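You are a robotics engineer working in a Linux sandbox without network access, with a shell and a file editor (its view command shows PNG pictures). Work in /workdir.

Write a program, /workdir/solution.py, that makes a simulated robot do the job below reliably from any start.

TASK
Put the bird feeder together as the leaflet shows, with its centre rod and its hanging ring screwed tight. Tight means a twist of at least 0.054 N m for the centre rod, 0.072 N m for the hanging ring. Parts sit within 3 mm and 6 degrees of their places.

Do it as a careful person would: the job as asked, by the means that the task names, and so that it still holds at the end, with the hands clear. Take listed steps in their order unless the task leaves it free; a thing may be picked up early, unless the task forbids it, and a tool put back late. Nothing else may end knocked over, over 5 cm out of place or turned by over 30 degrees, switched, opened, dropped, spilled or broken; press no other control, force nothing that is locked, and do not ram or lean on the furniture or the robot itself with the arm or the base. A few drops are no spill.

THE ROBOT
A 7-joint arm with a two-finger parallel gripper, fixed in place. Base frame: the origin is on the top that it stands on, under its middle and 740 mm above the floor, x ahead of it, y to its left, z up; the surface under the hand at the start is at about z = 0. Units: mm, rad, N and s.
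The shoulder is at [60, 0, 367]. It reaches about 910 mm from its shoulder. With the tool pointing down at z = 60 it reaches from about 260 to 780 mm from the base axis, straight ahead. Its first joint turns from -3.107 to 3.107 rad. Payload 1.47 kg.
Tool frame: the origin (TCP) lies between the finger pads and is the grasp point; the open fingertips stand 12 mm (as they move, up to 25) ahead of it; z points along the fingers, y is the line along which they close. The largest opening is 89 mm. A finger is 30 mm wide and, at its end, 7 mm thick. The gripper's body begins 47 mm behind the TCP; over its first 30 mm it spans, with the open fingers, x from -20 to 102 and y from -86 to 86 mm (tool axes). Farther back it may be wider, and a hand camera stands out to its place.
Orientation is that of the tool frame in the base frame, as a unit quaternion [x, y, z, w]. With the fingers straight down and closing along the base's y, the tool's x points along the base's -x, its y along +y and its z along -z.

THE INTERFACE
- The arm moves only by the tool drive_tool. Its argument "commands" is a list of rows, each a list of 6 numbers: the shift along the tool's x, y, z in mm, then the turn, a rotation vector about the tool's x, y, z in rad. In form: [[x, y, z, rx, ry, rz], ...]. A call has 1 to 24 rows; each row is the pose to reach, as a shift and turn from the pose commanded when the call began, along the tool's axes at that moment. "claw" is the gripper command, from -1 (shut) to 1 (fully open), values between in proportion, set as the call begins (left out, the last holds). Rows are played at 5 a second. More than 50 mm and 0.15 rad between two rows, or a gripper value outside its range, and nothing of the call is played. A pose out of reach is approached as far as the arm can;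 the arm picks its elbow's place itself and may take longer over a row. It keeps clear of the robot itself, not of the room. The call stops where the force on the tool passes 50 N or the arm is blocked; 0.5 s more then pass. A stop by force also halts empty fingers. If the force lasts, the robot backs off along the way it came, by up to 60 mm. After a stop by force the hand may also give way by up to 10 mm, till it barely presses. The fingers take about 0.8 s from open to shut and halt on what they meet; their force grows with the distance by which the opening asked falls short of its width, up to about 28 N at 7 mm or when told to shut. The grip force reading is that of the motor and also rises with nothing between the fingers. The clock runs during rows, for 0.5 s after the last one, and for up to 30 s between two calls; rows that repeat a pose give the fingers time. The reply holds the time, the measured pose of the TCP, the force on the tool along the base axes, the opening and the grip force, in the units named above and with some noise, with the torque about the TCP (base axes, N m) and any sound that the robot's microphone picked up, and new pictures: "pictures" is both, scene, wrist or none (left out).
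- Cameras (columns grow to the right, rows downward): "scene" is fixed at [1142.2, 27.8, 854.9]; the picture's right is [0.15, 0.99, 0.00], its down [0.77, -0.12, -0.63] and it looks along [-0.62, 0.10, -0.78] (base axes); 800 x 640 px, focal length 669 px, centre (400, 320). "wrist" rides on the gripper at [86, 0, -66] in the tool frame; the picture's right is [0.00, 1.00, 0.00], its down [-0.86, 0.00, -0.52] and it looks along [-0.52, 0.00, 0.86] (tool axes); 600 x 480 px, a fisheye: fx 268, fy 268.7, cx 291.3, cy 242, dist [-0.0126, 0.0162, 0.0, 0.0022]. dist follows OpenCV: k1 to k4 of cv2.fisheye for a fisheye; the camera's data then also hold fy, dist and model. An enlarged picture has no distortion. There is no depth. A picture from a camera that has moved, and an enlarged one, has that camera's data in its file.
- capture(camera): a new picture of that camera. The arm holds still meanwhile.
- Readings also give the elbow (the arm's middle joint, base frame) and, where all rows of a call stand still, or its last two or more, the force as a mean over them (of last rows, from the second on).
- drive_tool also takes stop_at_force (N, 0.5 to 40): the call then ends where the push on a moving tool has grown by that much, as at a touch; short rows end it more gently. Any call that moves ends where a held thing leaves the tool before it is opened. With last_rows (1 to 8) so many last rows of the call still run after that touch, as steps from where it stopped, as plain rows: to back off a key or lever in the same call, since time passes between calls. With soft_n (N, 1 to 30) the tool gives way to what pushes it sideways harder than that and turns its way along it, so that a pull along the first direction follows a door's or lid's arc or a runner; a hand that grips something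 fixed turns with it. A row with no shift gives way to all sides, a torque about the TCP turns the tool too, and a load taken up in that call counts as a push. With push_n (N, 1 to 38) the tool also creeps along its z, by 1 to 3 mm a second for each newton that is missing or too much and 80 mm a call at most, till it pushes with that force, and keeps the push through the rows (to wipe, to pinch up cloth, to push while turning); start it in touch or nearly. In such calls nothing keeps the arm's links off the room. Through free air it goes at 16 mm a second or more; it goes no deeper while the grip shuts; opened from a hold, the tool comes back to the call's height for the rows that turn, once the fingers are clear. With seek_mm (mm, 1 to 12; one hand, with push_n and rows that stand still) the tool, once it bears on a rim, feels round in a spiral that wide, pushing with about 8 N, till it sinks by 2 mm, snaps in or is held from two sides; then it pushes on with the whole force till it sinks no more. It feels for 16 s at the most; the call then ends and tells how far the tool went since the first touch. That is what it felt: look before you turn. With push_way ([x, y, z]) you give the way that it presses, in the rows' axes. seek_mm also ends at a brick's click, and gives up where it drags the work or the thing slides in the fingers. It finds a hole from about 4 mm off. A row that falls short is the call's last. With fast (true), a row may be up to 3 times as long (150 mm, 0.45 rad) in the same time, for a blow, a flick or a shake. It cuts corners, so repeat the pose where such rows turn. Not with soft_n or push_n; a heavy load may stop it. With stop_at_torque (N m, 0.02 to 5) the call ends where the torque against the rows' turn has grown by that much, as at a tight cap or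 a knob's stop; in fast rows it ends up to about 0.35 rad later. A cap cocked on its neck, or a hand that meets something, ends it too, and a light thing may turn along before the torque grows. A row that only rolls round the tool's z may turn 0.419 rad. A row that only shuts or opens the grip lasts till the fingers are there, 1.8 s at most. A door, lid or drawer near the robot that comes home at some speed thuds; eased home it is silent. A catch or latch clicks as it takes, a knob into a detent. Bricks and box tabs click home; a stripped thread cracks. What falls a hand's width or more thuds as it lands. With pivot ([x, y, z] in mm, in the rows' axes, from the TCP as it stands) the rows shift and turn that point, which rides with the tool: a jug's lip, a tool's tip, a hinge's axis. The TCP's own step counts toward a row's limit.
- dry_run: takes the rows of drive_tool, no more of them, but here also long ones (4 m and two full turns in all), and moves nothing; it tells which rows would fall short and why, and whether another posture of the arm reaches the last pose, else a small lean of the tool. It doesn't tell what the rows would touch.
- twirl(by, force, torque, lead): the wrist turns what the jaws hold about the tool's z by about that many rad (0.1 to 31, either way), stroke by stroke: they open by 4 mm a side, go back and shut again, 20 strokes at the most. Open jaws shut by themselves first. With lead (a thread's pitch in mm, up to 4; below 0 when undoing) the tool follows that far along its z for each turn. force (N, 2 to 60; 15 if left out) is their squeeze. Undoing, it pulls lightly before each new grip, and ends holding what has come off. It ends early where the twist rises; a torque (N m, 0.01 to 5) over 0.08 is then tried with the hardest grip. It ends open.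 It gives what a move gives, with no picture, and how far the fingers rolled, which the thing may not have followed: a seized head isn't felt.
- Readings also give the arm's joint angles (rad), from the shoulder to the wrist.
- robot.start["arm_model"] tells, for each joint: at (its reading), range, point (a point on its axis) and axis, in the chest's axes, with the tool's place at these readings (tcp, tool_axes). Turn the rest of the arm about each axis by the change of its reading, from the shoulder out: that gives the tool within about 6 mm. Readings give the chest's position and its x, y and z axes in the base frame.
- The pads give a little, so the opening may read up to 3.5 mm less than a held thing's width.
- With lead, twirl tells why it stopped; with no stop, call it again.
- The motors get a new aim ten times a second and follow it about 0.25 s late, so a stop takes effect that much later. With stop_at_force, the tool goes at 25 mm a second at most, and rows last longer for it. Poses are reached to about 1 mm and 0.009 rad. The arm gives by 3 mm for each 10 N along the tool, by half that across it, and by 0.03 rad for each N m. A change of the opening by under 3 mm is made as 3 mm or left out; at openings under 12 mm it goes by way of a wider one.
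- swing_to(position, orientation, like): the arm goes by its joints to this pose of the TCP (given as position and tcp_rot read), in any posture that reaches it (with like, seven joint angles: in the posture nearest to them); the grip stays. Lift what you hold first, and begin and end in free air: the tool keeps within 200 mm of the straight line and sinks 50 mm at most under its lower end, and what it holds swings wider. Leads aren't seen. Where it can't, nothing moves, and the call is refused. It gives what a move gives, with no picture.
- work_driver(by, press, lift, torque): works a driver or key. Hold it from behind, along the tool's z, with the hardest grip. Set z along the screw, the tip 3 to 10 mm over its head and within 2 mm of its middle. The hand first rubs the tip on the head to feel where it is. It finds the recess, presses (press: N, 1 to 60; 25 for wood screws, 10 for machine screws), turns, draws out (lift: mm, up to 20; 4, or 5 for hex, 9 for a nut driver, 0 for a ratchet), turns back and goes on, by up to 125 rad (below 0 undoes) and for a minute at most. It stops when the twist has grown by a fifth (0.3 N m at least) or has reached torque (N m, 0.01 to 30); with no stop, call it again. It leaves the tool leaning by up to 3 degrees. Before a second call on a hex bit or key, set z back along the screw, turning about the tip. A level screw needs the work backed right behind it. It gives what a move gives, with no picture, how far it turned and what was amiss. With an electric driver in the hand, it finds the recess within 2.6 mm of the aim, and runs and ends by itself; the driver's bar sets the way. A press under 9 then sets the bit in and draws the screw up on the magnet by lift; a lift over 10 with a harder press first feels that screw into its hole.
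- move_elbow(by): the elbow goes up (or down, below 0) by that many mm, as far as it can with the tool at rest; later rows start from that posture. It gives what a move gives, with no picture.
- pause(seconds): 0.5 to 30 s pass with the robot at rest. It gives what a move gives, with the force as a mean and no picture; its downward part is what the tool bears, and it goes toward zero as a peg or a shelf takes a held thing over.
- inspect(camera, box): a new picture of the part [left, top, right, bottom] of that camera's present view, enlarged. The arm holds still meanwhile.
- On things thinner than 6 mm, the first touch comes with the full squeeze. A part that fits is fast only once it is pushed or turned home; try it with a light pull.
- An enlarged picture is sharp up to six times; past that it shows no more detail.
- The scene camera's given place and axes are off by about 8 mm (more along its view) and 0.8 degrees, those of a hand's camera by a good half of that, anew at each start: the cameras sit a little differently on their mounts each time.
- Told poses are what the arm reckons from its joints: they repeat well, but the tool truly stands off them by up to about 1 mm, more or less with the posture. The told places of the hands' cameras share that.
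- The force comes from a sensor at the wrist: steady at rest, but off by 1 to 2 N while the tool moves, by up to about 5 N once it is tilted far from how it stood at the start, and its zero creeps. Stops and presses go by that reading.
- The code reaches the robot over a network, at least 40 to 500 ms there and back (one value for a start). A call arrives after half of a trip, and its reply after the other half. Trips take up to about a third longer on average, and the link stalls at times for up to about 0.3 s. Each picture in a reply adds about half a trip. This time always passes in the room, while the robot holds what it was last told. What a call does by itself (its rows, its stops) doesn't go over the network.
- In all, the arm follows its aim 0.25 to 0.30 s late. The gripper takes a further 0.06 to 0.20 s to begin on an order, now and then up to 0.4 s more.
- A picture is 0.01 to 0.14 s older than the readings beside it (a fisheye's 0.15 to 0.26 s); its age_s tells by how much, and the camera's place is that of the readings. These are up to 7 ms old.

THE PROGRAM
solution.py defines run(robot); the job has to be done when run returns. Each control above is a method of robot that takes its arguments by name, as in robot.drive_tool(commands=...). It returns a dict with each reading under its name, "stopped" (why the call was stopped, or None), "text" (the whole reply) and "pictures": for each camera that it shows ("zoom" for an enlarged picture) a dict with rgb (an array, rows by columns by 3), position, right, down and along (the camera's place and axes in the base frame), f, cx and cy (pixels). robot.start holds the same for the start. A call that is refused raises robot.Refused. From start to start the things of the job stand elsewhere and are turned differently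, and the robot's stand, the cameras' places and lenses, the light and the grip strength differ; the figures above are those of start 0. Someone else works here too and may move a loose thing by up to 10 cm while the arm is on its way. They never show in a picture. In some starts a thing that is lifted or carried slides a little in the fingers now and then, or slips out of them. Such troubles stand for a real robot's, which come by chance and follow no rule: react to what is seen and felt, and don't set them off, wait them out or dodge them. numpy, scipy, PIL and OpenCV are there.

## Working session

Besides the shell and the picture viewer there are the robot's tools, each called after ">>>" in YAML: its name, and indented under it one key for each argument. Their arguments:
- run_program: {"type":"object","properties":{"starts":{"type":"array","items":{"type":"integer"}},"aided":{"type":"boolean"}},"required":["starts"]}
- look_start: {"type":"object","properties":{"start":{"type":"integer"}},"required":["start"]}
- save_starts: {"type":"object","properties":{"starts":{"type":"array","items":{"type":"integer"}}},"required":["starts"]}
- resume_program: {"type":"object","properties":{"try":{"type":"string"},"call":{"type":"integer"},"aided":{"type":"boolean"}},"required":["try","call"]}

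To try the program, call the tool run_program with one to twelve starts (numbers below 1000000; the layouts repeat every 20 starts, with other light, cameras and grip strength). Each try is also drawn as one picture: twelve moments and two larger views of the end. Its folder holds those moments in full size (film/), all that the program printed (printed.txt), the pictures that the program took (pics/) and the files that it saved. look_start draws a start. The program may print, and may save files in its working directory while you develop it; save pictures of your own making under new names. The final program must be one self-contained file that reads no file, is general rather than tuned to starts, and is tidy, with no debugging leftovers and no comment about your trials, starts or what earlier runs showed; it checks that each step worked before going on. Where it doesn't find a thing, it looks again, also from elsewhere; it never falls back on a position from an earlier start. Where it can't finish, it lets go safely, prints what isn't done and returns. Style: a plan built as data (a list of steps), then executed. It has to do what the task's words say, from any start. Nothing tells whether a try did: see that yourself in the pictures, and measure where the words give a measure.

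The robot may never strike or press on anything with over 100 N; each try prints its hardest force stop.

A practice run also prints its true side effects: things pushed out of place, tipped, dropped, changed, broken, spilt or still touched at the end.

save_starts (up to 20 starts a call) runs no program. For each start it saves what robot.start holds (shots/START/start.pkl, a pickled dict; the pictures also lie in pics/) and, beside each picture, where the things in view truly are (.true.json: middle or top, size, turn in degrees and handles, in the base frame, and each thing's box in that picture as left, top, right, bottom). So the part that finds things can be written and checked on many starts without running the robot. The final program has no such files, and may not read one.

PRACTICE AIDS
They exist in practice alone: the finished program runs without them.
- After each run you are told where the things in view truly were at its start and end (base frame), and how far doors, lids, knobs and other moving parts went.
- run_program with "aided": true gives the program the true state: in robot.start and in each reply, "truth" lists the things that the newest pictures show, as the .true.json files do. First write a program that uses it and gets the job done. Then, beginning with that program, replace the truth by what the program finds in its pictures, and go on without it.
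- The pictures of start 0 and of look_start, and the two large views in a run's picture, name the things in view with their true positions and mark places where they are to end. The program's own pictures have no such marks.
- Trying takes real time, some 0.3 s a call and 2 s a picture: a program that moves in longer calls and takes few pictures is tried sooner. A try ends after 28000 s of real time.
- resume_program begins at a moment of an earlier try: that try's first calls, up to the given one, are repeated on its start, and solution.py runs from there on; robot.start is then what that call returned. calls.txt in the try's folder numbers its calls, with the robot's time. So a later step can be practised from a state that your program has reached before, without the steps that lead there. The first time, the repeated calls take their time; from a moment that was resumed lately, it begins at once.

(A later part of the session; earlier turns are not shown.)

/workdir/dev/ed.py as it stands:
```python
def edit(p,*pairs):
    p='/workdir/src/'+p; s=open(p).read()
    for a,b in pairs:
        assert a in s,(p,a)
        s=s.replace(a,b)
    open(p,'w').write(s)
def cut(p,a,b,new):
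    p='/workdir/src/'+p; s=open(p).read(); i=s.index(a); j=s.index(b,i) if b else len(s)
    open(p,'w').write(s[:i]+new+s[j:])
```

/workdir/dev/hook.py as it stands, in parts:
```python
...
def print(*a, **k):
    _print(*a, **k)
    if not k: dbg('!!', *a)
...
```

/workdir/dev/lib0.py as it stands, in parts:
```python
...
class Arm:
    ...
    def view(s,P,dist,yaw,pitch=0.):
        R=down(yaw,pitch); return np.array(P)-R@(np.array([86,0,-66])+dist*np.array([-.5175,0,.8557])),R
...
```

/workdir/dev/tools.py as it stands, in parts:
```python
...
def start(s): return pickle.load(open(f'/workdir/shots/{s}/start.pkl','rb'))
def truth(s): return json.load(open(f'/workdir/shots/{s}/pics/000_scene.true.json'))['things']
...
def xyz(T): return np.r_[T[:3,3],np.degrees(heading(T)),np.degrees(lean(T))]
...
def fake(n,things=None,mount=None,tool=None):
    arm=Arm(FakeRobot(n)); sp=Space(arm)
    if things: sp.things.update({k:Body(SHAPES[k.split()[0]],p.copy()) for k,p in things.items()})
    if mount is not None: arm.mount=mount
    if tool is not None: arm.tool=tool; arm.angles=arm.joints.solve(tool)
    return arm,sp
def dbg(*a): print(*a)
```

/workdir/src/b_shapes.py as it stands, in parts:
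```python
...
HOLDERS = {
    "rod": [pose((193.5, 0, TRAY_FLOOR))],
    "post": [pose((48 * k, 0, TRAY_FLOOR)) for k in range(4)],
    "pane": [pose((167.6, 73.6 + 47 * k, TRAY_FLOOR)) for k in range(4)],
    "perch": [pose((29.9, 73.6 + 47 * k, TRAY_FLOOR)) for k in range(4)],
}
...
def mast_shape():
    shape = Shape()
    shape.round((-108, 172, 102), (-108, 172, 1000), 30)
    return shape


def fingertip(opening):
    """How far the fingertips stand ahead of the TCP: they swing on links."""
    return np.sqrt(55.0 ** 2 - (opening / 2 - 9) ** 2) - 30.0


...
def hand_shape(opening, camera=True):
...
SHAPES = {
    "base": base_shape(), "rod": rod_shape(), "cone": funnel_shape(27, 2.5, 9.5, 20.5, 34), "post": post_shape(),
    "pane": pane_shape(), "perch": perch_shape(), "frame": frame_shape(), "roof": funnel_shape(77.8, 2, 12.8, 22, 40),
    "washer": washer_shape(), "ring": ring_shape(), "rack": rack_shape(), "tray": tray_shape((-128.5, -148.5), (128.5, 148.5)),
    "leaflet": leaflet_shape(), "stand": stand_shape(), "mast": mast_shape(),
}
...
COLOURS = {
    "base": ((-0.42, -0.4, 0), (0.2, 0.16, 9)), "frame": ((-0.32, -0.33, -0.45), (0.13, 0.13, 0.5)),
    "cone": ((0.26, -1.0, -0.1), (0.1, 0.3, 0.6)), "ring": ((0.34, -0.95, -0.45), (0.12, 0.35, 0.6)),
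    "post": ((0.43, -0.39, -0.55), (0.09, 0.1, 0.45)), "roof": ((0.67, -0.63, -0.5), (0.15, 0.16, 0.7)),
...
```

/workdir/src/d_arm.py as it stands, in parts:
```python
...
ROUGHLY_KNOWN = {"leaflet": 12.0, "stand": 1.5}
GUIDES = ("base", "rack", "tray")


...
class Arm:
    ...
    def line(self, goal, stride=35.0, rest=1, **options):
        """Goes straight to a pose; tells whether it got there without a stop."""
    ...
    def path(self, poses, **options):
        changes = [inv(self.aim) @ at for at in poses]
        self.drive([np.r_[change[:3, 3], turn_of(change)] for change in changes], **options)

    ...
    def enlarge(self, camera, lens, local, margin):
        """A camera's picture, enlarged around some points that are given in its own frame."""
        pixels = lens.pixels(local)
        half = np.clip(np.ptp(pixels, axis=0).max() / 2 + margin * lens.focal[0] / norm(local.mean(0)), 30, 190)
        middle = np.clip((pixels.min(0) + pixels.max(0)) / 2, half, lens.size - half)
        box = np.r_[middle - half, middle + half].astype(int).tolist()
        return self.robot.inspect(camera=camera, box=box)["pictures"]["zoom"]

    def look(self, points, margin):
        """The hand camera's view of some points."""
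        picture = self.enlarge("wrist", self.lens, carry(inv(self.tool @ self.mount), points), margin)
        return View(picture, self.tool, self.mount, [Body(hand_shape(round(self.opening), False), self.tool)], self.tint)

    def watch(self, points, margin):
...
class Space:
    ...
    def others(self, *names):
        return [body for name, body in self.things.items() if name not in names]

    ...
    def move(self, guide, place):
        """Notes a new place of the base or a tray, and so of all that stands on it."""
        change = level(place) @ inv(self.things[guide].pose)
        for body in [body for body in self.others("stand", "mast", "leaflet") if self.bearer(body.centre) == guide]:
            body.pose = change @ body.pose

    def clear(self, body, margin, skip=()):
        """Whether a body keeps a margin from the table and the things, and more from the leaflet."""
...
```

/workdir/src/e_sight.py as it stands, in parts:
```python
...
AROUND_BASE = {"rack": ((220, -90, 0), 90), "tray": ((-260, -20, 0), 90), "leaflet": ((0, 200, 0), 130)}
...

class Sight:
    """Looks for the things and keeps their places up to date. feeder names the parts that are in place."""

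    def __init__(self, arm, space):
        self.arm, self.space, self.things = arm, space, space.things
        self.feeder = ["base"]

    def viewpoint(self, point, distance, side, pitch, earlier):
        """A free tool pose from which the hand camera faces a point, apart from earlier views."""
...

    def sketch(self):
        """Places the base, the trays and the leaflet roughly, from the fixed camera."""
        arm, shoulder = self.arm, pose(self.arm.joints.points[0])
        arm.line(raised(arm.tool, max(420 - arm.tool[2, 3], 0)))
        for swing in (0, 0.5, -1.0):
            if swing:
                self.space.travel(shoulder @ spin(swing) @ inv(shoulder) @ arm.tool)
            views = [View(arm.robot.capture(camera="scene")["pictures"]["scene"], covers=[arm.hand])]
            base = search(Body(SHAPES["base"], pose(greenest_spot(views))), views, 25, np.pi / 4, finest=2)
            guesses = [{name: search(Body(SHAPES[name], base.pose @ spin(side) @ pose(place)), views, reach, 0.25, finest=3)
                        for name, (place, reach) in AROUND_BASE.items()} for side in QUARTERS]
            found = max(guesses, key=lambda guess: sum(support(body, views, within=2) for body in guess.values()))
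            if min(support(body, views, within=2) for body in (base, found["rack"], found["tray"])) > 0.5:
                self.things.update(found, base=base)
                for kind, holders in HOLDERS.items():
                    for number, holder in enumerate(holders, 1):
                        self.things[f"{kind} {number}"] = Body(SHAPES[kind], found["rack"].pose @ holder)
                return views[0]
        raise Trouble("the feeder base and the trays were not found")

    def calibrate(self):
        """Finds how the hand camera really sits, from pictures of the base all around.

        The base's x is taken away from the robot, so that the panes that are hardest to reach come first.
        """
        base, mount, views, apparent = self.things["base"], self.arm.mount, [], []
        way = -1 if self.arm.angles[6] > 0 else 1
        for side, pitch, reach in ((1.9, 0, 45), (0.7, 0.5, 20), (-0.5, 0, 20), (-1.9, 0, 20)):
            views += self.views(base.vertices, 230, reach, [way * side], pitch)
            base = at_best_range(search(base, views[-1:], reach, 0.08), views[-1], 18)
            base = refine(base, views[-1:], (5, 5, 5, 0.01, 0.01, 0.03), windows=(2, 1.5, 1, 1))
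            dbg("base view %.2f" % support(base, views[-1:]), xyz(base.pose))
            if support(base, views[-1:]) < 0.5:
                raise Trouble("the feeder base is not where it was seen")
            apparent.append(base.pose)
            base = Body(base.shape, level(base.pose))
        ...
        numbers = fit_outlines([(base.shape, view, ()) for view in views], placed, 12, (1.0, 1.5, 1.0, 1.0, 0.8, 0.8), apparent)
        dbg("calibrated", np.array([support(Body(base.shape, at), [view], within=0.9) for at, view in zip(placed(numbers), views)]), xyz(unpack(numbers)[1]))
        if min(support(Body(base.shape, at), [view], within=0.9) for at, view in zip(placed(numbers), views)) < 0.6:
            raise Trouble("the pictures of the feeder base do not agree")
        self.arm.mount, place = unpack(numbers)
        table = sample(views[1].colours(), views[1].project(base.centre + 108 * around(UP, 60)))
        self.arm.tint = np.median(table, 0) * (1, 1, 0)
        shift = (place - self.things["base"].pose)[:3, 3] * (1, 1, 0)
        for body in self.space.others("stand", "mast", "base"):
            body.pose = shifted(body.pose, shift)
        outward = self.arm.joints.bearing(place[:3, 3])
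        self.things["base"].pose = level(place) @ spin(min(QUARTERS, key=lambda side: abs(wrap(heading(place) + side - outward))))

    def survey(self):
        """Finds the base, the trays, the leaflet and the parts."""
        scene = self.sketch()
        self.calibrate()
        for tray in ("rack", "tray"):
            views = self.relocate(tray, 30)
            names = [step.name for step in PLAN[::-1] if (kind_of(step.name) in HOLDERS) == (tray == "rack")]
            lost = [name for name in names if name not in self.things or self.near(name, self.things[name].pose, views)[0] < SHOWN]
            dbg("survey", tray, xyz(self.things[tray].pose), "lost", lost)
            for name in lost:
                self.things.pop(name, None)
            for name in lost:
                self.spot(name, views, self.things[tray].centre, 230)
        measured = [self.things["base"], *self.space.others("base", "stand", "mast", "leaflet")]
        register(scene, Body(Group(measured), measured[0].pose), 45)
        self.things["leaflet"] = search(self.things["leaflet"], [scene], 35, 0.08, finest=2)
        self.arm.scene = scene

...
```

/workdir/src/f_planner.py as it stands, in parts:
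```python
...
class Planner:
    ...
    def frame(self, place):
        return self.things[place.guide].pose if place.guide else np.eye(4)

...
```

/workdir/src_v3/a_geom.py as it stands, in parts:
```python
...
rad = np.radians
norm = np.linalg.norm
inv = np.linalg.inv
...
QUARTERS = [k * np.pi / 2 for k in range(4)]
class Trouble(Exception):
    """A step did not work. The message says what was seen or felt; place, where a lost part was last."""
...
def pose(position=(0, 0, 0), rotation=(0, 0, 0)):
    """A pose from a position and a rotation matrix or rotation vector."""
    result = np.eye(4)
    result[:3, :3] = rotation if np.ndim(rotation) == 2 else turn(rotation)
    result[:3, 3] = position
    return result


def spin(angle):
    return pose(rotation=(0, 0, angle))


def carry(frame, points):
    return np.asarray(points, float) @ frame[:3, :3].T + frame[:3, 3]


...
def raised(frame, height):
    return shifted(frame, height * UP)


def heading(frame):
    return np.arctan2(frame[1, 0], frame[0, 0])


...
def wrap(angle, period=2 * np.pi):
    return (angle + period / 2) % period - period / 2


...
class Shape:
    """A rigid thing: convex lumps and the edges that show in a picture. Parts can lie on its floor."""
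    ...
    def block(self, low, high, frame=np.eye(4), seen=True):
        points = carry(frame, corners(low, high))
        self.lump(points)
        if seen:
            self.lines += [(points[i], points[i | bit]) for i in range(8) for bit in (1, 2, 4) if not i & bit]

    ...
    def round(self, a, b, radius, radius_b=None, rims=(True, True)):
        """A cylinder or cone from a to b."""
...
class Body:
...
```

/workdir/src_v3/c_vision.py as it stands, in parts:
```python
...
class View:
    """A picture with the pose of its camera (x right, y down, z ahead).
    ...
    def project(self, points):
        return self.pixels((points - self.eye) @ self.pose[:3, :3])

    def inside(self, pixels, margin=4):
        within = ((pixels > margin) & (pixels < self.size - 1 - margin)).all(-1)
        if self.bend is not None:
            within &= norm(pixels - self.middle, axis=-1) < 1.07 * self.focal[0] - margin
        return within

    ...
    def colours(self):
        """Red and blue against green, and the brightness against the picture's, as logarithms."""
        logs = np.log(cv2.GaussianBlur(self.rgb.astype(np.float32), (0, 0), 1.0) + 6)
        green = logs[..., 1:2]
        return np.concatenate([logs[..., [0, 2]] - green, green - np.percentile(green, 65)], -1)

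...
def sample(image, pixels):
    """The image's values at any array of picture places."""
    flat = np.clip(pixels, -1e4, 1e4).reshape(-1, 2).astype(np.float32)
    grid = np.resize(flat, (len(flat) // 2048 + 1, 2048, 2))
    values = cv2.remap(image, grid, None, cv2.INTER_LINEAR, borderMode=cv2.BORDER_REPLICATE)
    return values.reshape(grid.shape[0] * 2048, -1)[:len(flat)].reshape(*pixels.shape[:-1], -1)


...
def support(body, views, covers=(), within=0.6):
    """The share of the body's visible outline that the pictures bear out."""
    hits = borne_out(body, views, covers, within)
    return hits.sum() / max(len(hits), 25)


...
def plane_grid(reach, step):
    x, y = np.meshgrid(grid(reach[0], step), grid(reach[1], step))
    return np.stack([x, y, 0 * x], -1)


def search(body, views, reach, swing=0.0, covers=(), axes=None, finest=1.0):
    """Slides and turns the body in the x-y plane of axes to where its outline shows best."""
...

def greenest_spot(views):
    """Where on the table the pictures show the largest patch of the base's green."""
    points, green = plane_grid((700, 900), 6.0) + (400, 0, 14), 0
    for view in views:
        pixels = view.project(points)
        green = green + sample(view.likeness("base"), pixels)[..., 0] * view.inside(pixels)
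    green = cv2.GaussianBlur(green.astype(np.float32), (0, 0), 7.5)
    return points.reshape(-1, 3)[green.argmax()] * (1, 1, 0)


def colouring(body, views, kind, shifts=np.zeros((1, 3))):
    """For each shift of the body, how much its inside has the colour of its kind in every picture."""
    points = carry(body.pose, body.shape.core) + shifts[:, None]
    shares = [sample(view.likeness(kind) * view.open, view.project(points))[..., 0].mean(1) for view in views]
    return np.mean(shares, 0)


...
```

```bash
cd /workdir/dev && python3 - <<'EOF'
from ed import *
cut('c_vision.py','def greenest_spot','def colouring','''def green_spots(view):
    """Where on the table a picture shows the largest green patches."""
    points = plane_grid((700, 900), 6.0) + (400, 0, 14)
    green, pixels = np.clip((view.tint - view.colours())[..., :2].min(-1) / 0.15, 0, 1), view.project(points)
    green = cv2.GaussianBlur(sample(green.astype(np.float32), pixels)[..., 0] * view.inside(pixels), (0, 0), 7.5)
    for _ in range(3):
        spot = points.reshape(-1, 3)[green.argmax()]
        green[norm(points - spot, axis=2) < 130] = 0
        yield spot * (1, 1, 0)


''')
edit('b_shapes.py',('''    "base": ((-0.42, -0.4, 0), (0.2, 0.16, 9)), "frame": ((-0.32, -0.33, -0.45), (0.13, 0.13, 0.5)),
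''','''    "frame": ((-0.32, -0.33, -0.45), (0.13, 0.13, 0.5)),
'''),
('''def fingertip(opening):''','''def room_shape():
    """The room behind the table, where furniture may stand; in the rack's frame."""
    shape = Shape()
    shape.block((-1000, 670, 0), (-80, 1200, 1000), seen=False)
    return shape


def fingertip(opening):'''),
('''"mast": mast_shape(),''','''"mast": mast_shape(), "room": room_shape(),'''))
cut('e_sight.py','    def sketch(self):','    def calibrate','''    def sketch(self):
        """Places the base, the trays and the leaflet roughly. As the room isn't known yet, the hand only rises for this."""
        arm = self.arm
        for height in (420, 490):
            arm.line(raised(arm.tool, max(height - arm.tool[2, 3], 0)), rest=2)
            scene = View(arm.robot.capture(camera="scene")["pictures"]["scene"], covers=[arm.hand])
            found = recognise(scene) or recognise(arm.view(arm.robot.capture(camera="wrist")["pictures"]["wrist"]))
            if found:
                self.things.update(found, room=Body(SHAPES["room"], found["rack"].pose))
                for kind, holders in HOLDERS.items():
                    for number, holder in enumerate(holders, 1):
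                        self.things[f"{kind} {number}"] = Body(SHAPES[kind], found["rack"].pose @ holder)
                return scene
        raise Trouble("the feeder base and the trays were not found")

''')
edit('e_sight.py',('''class Sight:''','''def recognise(view):
    """The base, the trays and the leaflet where one picture shows them, or None."""
    def shown(body):
        return support(body, [view], within=2)

    bases = [search(Body(SHAPES["base"], pose(spot)), [view], 60, np.pi / 4, finest=2) for spot in green_spots(view)]
    for base in sorted(bases, key=shown, reverse=True):
        guesses = [{name: search(Body(SHAPES[name], base.pose @ spin(side) @ pose(place)), [view], reach, 0.25, finest=3)
                    for name, (place, reach) in AROUND_BASE.items()} for side in QUARTERS]
        found = max(guesses, key=lambda guess: sum(map(shown, guess.values())))
        dbg("recognise", "%.2f" % shown(base), xyz(base.pose), ["%.2f" % shown(body) for body in found.values()])
        if min(map(shown, (base, *found.values()))) > 0.5:
            return dict(found, base=base)
    return None


class Sight:'''),
('''self.space.others("stand", "mast", "base")''','''self.space.others("base", *FIXED)'''),
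('''self.space.others("base", "stand", "mast", "leaflet")''','''self.space.others("base", "leaflet", *FIXED)'''))
edit('d_arm.py',('''GUIDES = ("base", "rack", "tray")''','''GUIDES = ("base", "rack", "tray")
FIXED = ("stand", "mast", "room")'''),
('''self.others("stand", "mast", "leaflet")''','''self.others("leaflet", *FIXED)'''),
('''    def look(self, points, margin):
        """The hand camera's view of some points."""
        picture = self.enlarge("wrist", self.lens, carry(inv(self.tool @ self.mount), points), margin)
        return View(picture, self.tool, self.mount, [Body(hand_shape(round(self.opening), False), self.tool)], self.tint)
''','''    def view(self, picture):
        """A picture that the hand camera has just taken."""
        return View(picture, self.tool, self.mount, [Body(hand_shape(round(self.opening), False), self.tool)], self.tint)

    def look(self, points, margin):
        """The hand camera's view of some points."""
        return self.view(self.enlarge("wrist", self.lens, carry(inv(self.tool @ self.mount), points), margin))
'''))
EOF
cat > t39.py <<'EOF'
from tools import *
import tools,os,time
S=sorted(int(s) for s in os.listdir('/workdir/shots') if os.path.exists(f'/workdir/shots/{s}/start.pkl'))
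if len(sys.argv)>2: S=eval(sys.argv[2])
msgs=[]; tools.dbg=lambda *a: msgs.append(a)
for s in S:
    arm,sp=fake(s); T=truth(s); b=[x for x in T if x['name']=='feeder base'][0]; t=time.time(); msgs.clear()
    v=View(start(s)['pictures']['scene'],covers=[arm.hand]) if sys.argv[1]=='scene' else arm.view(start(s)['pictures']['wrist'])
    f=recognise(v)
    if not f: print(s,'NONE',[(m[1],m[3]) for m in msgs]); continue
    p=[x for x in T if x['name']=='grooved post' and x['tilt']<5]; r=min(norm(f['rack'].pose[:2,3]-x['centre'][:2]) for x in p)
    print(s,'err %.0f %.0f° rack %.0f'%(norm(f['base'].pose[:2,3]-b['centre'][:2]),np.degrees(wrap(heading(f['base'].pose)-rad(b['yaw']),np.pi/2)),r),len(msgs),msgs[-1][1],*msgs[-1][3],xyz(inv(f['rack'].pose)@f['leaflet'].pose)[[0,1,3]].round(),'%.0fs'%(time.time()-t),flush=True)
EOF
(timeout 560 python3 t39.py scene > /tmp/a.txt 2>&1 &  timeout 560 python3 t39.py wrist > /tmp/b.txt 2>&1; wait); paste /tmp/a.txt /tmp/b.txt | cut -c1-200
```

```text
0 err 12 -0° rack 10 1 0.82 0.70 0.77 0.63 [-273.  300.    8.] 4s	0 err 4 -0° rack 11 1 0.76 0.55 0.79 0.69 [-263.  300.    6.] 5s
1 err 34 -1° rack 26 1 0.73 0.59 0.81 0.56 [-252.  273.   -9.] 4s	1 err 3 -1° rack 2 1 0.64 0.68 0.56 0.62 [-267.  290.   -6.] 4s
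2 err 22 0° rack 19 1 0.78 0.84 0.81 0.71 [-153.  265.   -2.] 4s	2 err 4 0° rack 8 1 0.79 0.68 0.92 0.52 [-153.  271.   -2.] 4s
3 err 31 2° rack 38 1 0.81 0.68 0.91 0.71 [-299.  291.    8.] 4s	3 err 6 0° rack 8 1 0.74 0.63 0.70 0.70 [-294.  290.    8.] 5s
4 err 12 -1° rack 4 1 0.84 0.84 0.79 0.77 [-262.  287.    7.] 4s	4 NONE [('0.78', ['0.50', '0.74', '0.80']), ('0.34', ['0.29', '0.46', '0.48']), ('0.29', ['0.27', '0.36', '0.29'])]
5 err 9 1° rack 10 1 0.82 0.81 0.78 0.73 [-148.  281.    0.] 4s	5 NONE [('0.82', ['0.69', '0.90', '0.44']), ('0.42', ['0.00', '0.41', '0.89']), ('0.35', ['0.24', '0.42', '0.39'])]
6 err 4 1° rack 7 1 0.88 0.81 0.97 0.77 [-217.  265.    5.] 4s	6 err 3 -1° rack 49 1 0.74 0.53 0.53 0.86 [-222.  307.    3.] 4s
8 err 3 0° rack 3 1 0.85 0.81 0.86 0.75 [-277.  296.   -6.] 4s	8 err 2 -1° rack 3 1 0.81 0.71 0.69 0.66 [-277.  294.   -6.] 4s
9 err 17 -1° rack 15 1 0.78 0.71 0.92 0.69 [-166.  295.    7.] 4s	9 err 7 0° rack 3 1 0.72 0.54 0.83 0.83 [-160.  303.    6.] 4s
11 err 33 -1° rack 28 1 0.80 0.71 0.70 0.63 [-217.  309.    1.] 3s	11 err 9 -1° rack 9 1 0.71 0.59 0.59 0.79 [-212.  298.    0.] 4s
14 err 27 -1° rack 33 1 0.86 0.68 0.98 0.66 [-230.  309.   -1.] 4s	14 err 6 1° rack 6 1 0.81 0.77 0.75 0.61 [-255.  303.   -3.] 4s
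20 err 10 -0° rack 7 1 0.80 0.78 0.89 0.60 [-270.  311.    7.] 4s	20 err 5 1° rack 3 1 0.76 0.66 0.78 0.67 [-268.  299.    9.] 4s
21 err 6 0° rack 8 1 0.86 0.77 0.89 0.60 [-266.  289.   -4.] 4s	21 err 5 0° rack 10 1 0.63 0.58 0.68 0.64 [-271.  288.   -6.] 4s
22 err 16 0° rack 14 1 0.92 0.89 0.93 0.78 [-166.  281.   -2.] 4s	22 err 1 0° rack 7 1 0.80 0.64 0.96 0.56 [-153.  274.   -3.] 4s
23 err 12 1° rack 11 1 0.88 0.70 0.82 0.58 [-302.  291.    9.] 4s	23 err 5 1° rack 8 1 0.65 0.57 0.55 0.65 [-285.  287.    7.] 4s
24 err 4 -1° rack 5 1 0.84 0.79 0.95 0.74 [-272.  297.    5.] 4s	24 NONE [('0.80', ['0.45', '0.69', '0.73']), ('0.36', ['0.23', '0.44', '0.48']), ('0.29', ['0.35', '0.37', '0.52'])]
25 err 9 1° rack 8 1 0.86 0.80 0.91 0.75 [-151.  288.   -1.] 4s	25 NONE [('0.75', ['0.63', '0.89', '0.40']), ('0.37', ['0.37', '0.26', '0.72']), ('0.35', ['0.30', '0.36', '0.26'])]
26 err 14 -2° rack 13 1 0.88 0.81 0.84 0.55 [-217.  262.    6.] 4s	26 err 2 1° rack 1 1 0.78 0.64 0.65 0.90 [-219.  261.    3.] 4s
28 err 17 0° rack 15 1 0.82 0.77 0.98 0.70 [-272.  298.   -5.] 3s	28 err 6 0° rack 5 1 0.84 0.78 0.76 0.88 [-273.  295.   -6.] 4s
29 err 10 -2° rack 4 1 0.82 0.69 0.80 0.58 [-161.  295.    7.] 4s	29 NONE [('0.83', ['0.64', '0.93', '0.36']), ('0.36', ['0.23', '0.38', '0.42']), ('0.34', ['0.42', '0.66', '0.67'])]
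41 err 8 0° rack 8 1 0.80 0.89 0.79 0.79 [-268.  302.   -5.] 4s	41 err 7 0° rack 7 1 0.84 0.75 0.86 0.86 [-264.  289.   -5.] 4s
44 err 13 -1° rack 14 1 0.83 0.79 0.71 0.72 [-271.  300.    6.] 4s	44 NONE [('0.80', ['0.32', '0.73', '0.45']), ('0.32', ['0.22', '0.56', '0.25']), ('0.22', ['0.25', '0.12', '0.76'])]
45 err 15 1° rack 12 1 0.81 0.83 0.76 0.72 [-144.  274.    0.] 4s	45 NONE [('0.81', ['0.74', '0.81', '0.39']), ('0.32', ['0.27', '0.31', '0.42']), ('0.30', ['0.28', '0.41', '0.19'])]
48 err 20 -1° rack 26 1 0.82 0.66 0.81 0.67 [-270.  299.   -7.] 4s	48 err 9 0° rack 9 1 0.67 0.75 0.78 0.63 [-282.  291.   -4.] 4s
100 err 16 -0° rack 19 1 0.88 0.76 0.84 0.76 [-267.  306.    8.] 3s	100 err 4 -0° rack 9 1 0.70 0.54 0.65 0.71 [-264.  301.    6.] 4s
101 err 3 0° rack 5 1 0.87 0.88 0.90 0.76 [-265.  292.   -5.] 3s	101 NONE [('0.67', ['0.74', '0.39', '0.73']), ('0.36', ['0.43', '0.48', '0.75']), ('0.30', ['0.24', '0.46', '0.43'])]
103 err 15 0° rack 20 1 0.79 0.78 1.00 0.70 [-293.  283.    8.] 3s	103 NONE [('0.70', ['0.65', '0.54', '0.48']), ('0.36', ['0.23', '0.60', '0.20']), ('0.35', ['0.18', '0.48', '0.31'])]
104 err 2 1° rack 8 1 0.83 0.66 0.99 0.56 [-253.  304.    6.] 3s	104 err 17 -1° rack 7 1 0.59 0.76 0.66 0.61 [-275.  296.    6.] 4s
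106 err 3 -1° rack 2 1 0.85 0.84 0.85 0.72 [-225.  261.    5.] 4s	106 NONE [('0.54', ['0.54', '0.69', '0.40']), ('0.47', ['0.38', '0.61', '0.25']), ('0.40', ['0.28', '0.49', '0.41'])]
108 err 33 0° rack 44 1 0.78 0.68 0.82 0.70 [-258.  309.   -5.] 4s	108 NONE [('0.62', ['0.70', '0.34', '0.65']), ('0.36', ['0.22', '0.35', '0.33']), ('0.28', ['0.31', '0.41', '0.25'])]
109 err 15 -1° rack 16 1 0.78 0.76 0.86 0.57 [-167.  295.    6.] 4s	109 err 5 -1° rack 8 1 0.84 0.61 0.88 0.84 [-157.  301.    6.] 4s
110 err 16 -1° rack 18 1 0.82 0.85 0.85 0.76 [-279.  283.   -6.] 4s	110 NONE [('0.82', ['0.65', '0.84', '0.49']), ('0.35', ['0.33', '0.38', '0.72']), ('0.29', ['0.17', '0.26', '0.49'])]
111 err 22 -1° rack 27 1 0.82 0.76 0.79 0.63 [-212.  302.    1.] 4s	111 NONE [('0.75', ['0.54', '0.72', '0.40']), ('0.38', ['0.56', '0.40', '0.29']), ('0.26', ['0.53', '0.75', '0.39'])]
112 err 15 1° rack 15 1 0.89 0.79 0.91 0.61 [-187.  300.    2.] 4s	112 NONE [('0.51', ['0.70', '0.45', '0.64']), ('0.27', ['0.31', '0.40', '0.42']), ('0.20', ['0.72', '0.70', '0.70'])]
113 err 11 1° rack 11 1 0.87 0.74 0.92 0.73 [-178.  304.   -1.] 4s	113 err 3 0° rack 6 1 0.76 0.55 0.86 0.75 [-172.  312.   -1.] 4s
114 err 10 -1° rack 9 1 0.81 0.83 0.89 0.54 [-257.  297.    0.] 3s	114 err 4 1° rack 7 1 0.71 0.70 0.84 0.67 [-256.  306.   -3.] 3s
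116 err 4 -0° rack 9 1 0.85 0.81 0.99 0.68 [-228.  293.    5.] 4s	116 err 7 -0° rack 7 1 0.67 0.68 0.77 0.84 [-242.  287.    7.] 3s
117 err 7 0° rack 10 1 0.82 0.76 1.00 0.63 [-275.  313.  -11.] 4s	117 NONE [('0.55', ['0.34', '0.51', '0.61']), ('0.34', ['0.21', '0.19', '0.40']), ('0.25', ['0.38', '0.25', '0.23'])]
118 err 2 0° rack 6 1 0.80 0.79 0.85 0.71 [-275.  276.   -3.] 4s	118 err 1 0° rack 1 1 0.68 0.80 0.76 0.63 [-278.  284.   -4.] 4s
119 err 19 0° rack 28 1 0.79 0.68 0.90 0.69 [-205.  266.    0.] 4s	119 err 9 1° rack 12 1 0.75 0.56 0.63 0.78 [-212.  267.   -0.] 4s
```

```bash
cd /workdir/dev && python3 - <<'EOF'
from ed import *
edit('e_sight.py',('''        if min(map(shown, (base, *found.values()))) > 0.5:''','''        if shown(base) > 0.5 and np.mean([shown(body) for body in found.values()]) > 0.5:'''),
('((1.9, 0, 45), (0.7','((1.9, 0, 60), (0.7'),('measured[0].pose), 45)','measured[0].pose), 60)'))
EOF
cd ..; for s in 11 12; do echo == $s; grep -E 'survey|spot|pane' runs/022_start$s/dbg.log | grep -v 'above pane [0-9] 0.00' | sed 's/  */ /g' | cut -c1-130 | head -42; done
```

```text
== 11
#20 p7 survey rack [431.17 254.5 0. 135.34 0. ] lost ['perch 3', 'perch 2', 'pane 4', 'pane 1', 'rod 1']
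#20 p7 spot perch 3 0.62 [176.5 135.69 2.23 136.16 10.53]
#20 p7 spot perch 2 0.15 [335.88 195.27 4. 133.97 0. ]
#20 p7 spot pane 4 0.54 [279. 0.37 11.26 139.72 32.27]
#20 p7 spot pane 1 0.48 [302.04 448.79 30.12 45.37 95.38]
#20 p7 spot rod 1 0.42 [527.96 288.38 35.39 26.16 21.08]
#26 p9 survey tray [ 703.53 -157.57 0. 135.4 0. ] lost ['ring', 'washer', 'roof', 'frame', 'cone']
#26 p9 spot ring 0.51 [ 691.82 -287.9 4. 137.12 0. ]
#26 p9 spot washer 0.71 [ 849.64 -230.2 0.67 -3.44 22.44]
#26 p9 spot roof 0.50 [ 630.4 -171.54 4. 2.28 0. ]
#26 p9 spot frame 0.74 [ 805.3 -140.52 4. 45.5 0. ]
#26 p9 spot cone 0.70 [714.9 -44.42 4. -2.82 0. ]
#26 p9 !! == survey call 26 real 385
#32 p11 spot rod 1 0.81 [291.63 390.42 4.26 135.43 0.66]
#216 p53 spot pane 1 0.70 [259.55 319.32 3.35 135.45 0.47]
#216 p53 plan pane 1 final grip 3 [253.62 325.78 91.26 135.69]
#220 p54 confirm pane 1 0.91 [ 0.66 -0.38 0. -0.55]
#239 p59 above pane 1 0.88 [ 0.25 0.21 -0.37] 0.87 2.0
#239 p59 !! == pane 1 call 239 real 1215
#239 p59 plan pane 2 final grip 3 [221.32 292.17 91.97 135.43]
#242 p60 confirm pane 2 0.87 [-1.14 1.35 0. 0. ]
#262 p65 above pane 2 0.88 [ 0.32 0.25 -0.31] 0.81 2.0
#262 p65 !! == pane 2 call 262 real 1330
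#262 p65 plan pane 3 final grip 3 [188.34 258.69 91.97 135.43]
#265 p66 confirm pane 3 0.91 [ 0.89 -0.94 0.03 0.03]
#285 p71 above pane 3 0.82 [0.16 0.35 1.43] 0.84 1.9
#285 p71 !! == pane 3 call 285 real 1433
#294 p74 study pane 4 0.39 [274.17 -9.31 8.04 140.61 40.64] [289.06 12.07 38.39]
#294 p74 study pane 4 0.38 [297.25 4.8 38.6 -18.16 24.39] [280.77 5.93 75.03]
#294 p74 study pane 4 0.41 [286.73 -22.68 6.59 148.98 43.64] [294.49 3.81 35.53]
#294 p74 study pane 4 0.29 [260.15 6.15 21.63 114.12 47.38] [287.82 16.19 48.71]
#294 p74 study pane 4 0.40 [273.58 -9.82 7.18 -39.36 40.6 ] [288.49 11.52 37.55]
#294 p74 study pane 4 0.41 [275.68 -12.32 6.73 143.43 41.36] [288.21 10.95 36.76]
#294 p74 study pane 4 0.41 [274.89 -11.21 7.01 142.91 41.2 ] [287.83 11.74 37.11]
#294 p74 !! pane 4: the part is not where it was seen
#300 p76 spot pane 4 0.40 [234. 90.52 2.72 140.19 7.69]
#306 p78 spot pane 4 0.42 [234.96 97.16 12. -44.9 104.8 ]
#312 p80 above pane 4 0.28 [ 1.54 -0.58 0.22] 0.26 2.5
#312 p80 spot pane 4 0.53 [588.9 -78.02 14.45 45.39 23.45]
#321 p83 study pane 4 0.46 [596.06 -77.73 13.54 46.72 21.32] [584.01 -69.6 50.8 ]
#321 p83 study pane 4 0.44 [ 566.13 -25.13 12.62 -125.66 37.69] [590.56 -26.29 44.27]
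#321 p83 study pane 4 0.43 [592.23 -75.32 25.11 46.55 21.18] [580.49 -66.9 62.41]
== 12
#20 p7 survey rack [502.35 255.08 0. 135.34 0. ] lost ['pane 4', 'rod 1']
#20 p7 spot pane 4 0.35 [507.06 387.63 7.47 132.74 20.72]
#20 p7 spot rod 1 0.35 [281.46 44.2 -5.88 47.15 90.28]
#26 p9 survey tray [ 760.86 -146.55 0. 129.73 0. ] lost ['ring', 'washer', 'roof', 'frame', 'cone']
#26 p9 spot ring 0.58 [ 737.08 -278.46 4. 131.94 0. ]
#26 p9 spot washer 0.77 [ 801.08 -228.36 -1.71 25.41 12.54]
#26 p9 spot roof 0.65 [ 688.21 -156.3 4. -14.84 0. ]
#26 p9 spot frame 0.70 [ 865.42 -141.92 4. 39.96 0. ]
#26 p9 spot cone 0.80 [785.06 -36.95 4. -0.41 0. ]
#26 p9 !! == survey call 26 real 328
#32 p11 spot rod 1 0.79 [363.91 390.92 3.82 135.39 0.3 ]
#212 p51 plan pane 1 final grip 3 [325.54 326.09 91.97 135.39]
#217 p52 confirm pane 1 0.99 [-0.03 0.14 -0.02 0.51]
#236 p57 above pane 1 0.97 [0.09 0.32 0.27] 0.93 2.5
#236 p57 !! == pane 1 call 236 real 1247
#236 p57 plan pane 2 final grip 9 [288.33 296.77 94.47 135.39]
#239 p58 confirm pane 2 0.98 [ 0.3 -0.32 -0.02 0.14]
#259 p63 above pane 2 0.91 [ 0.49 0.53 -0.46] 0.95 2.1
#259 p63 !! == pane 2 call 259 real 1365
#259 p63 plan pane 3 final grip 3 [259.52 259.17 91.97 135.39]
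#262 p64 confirm pane 3 0.99 [-0.35 -0.02 -0.03 0.22]
#282 p69 above pane 3 0.80 [-1.2 -0.09 2.7 ] 0.81 3.4
#282 p69 plan pane 3 final grip 3 [566. 4.76 116.6 -42.75]
#285 p70 confirm pane 3 0.53 [-0.36 0.66 0.02 -0.59]
#285 p70 !! pane 3: the part is not where it was seen
#291 p72 above pane 3 0.64 [0.82 0.53 2.64] 0.89 9.2
#291 p72 spot pane 3 0.89 [560.32 9.28 35.24 137.21 0.39]
#291 p72 plan pane 3 final grip 3 [565.77 3.98 123.25 -42.69]
#295 p73 confirm pane 3 0.96 [0.72 0.1 0.08 0.1 ]
#313 p78 above pane 3 0.90 [-0.72 -1.13 0.19] 0.93 2.3
#313 p78 !! == pane 3 call 313 real 1639
#320 p80 spot pane 4 0.35 [233.04 63.25 -13.72 133.68 72.24]
#326 p82 spot pane 4 0.38 [ 286.98 74.23 9.63 -129.84 95.84]
#332 p84 above pane 4 0.26 [ 0.53 -0.11 0.29] 0.30 23.2
#332 p84 spot pane 4 0.28 [510.78 150.65 6.1 -44.34 91.68]
#338 p86 spot pane 4 0.46 [ 828.26 -261.45 20.95 41.74 25.94]
#338 p86 !! pane 4: the part was not found
#344 p88 spot pane 4 0.30 [467.27 432.5 -3.72 134.86 20.63]
#350 p90 spot pane 4 0.31 [508.65 390.79 -1.32 132.59 22.44]
#356 p92 above pane 4 0.24 [ 0.79 -0.24 0.76] 0.27 22.7
#356 p92 spot pane 4 0.34 [462.84 92.31 39.28 137.88 102.46]
#362 p94 spot pane 4 0.48 [ 634.88 -233.93 12.27 132.97 20.41]
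```

```bash
cd /workdir; ls; wc -l src/*.py
```

```text
b
build.sh
dev
pics
runs
shots
solution.py
src
src_v2
src_v3
start0
  292 src/a_geom.py
  333 src/b_shapes.py
  357 src/c_vision.py
  298 src/d_arm.py
  325 src/e_sight.py
  149 src/f_planner.py
  301 src/g_job.py
   15 src/z_run.py
 2070 total
```

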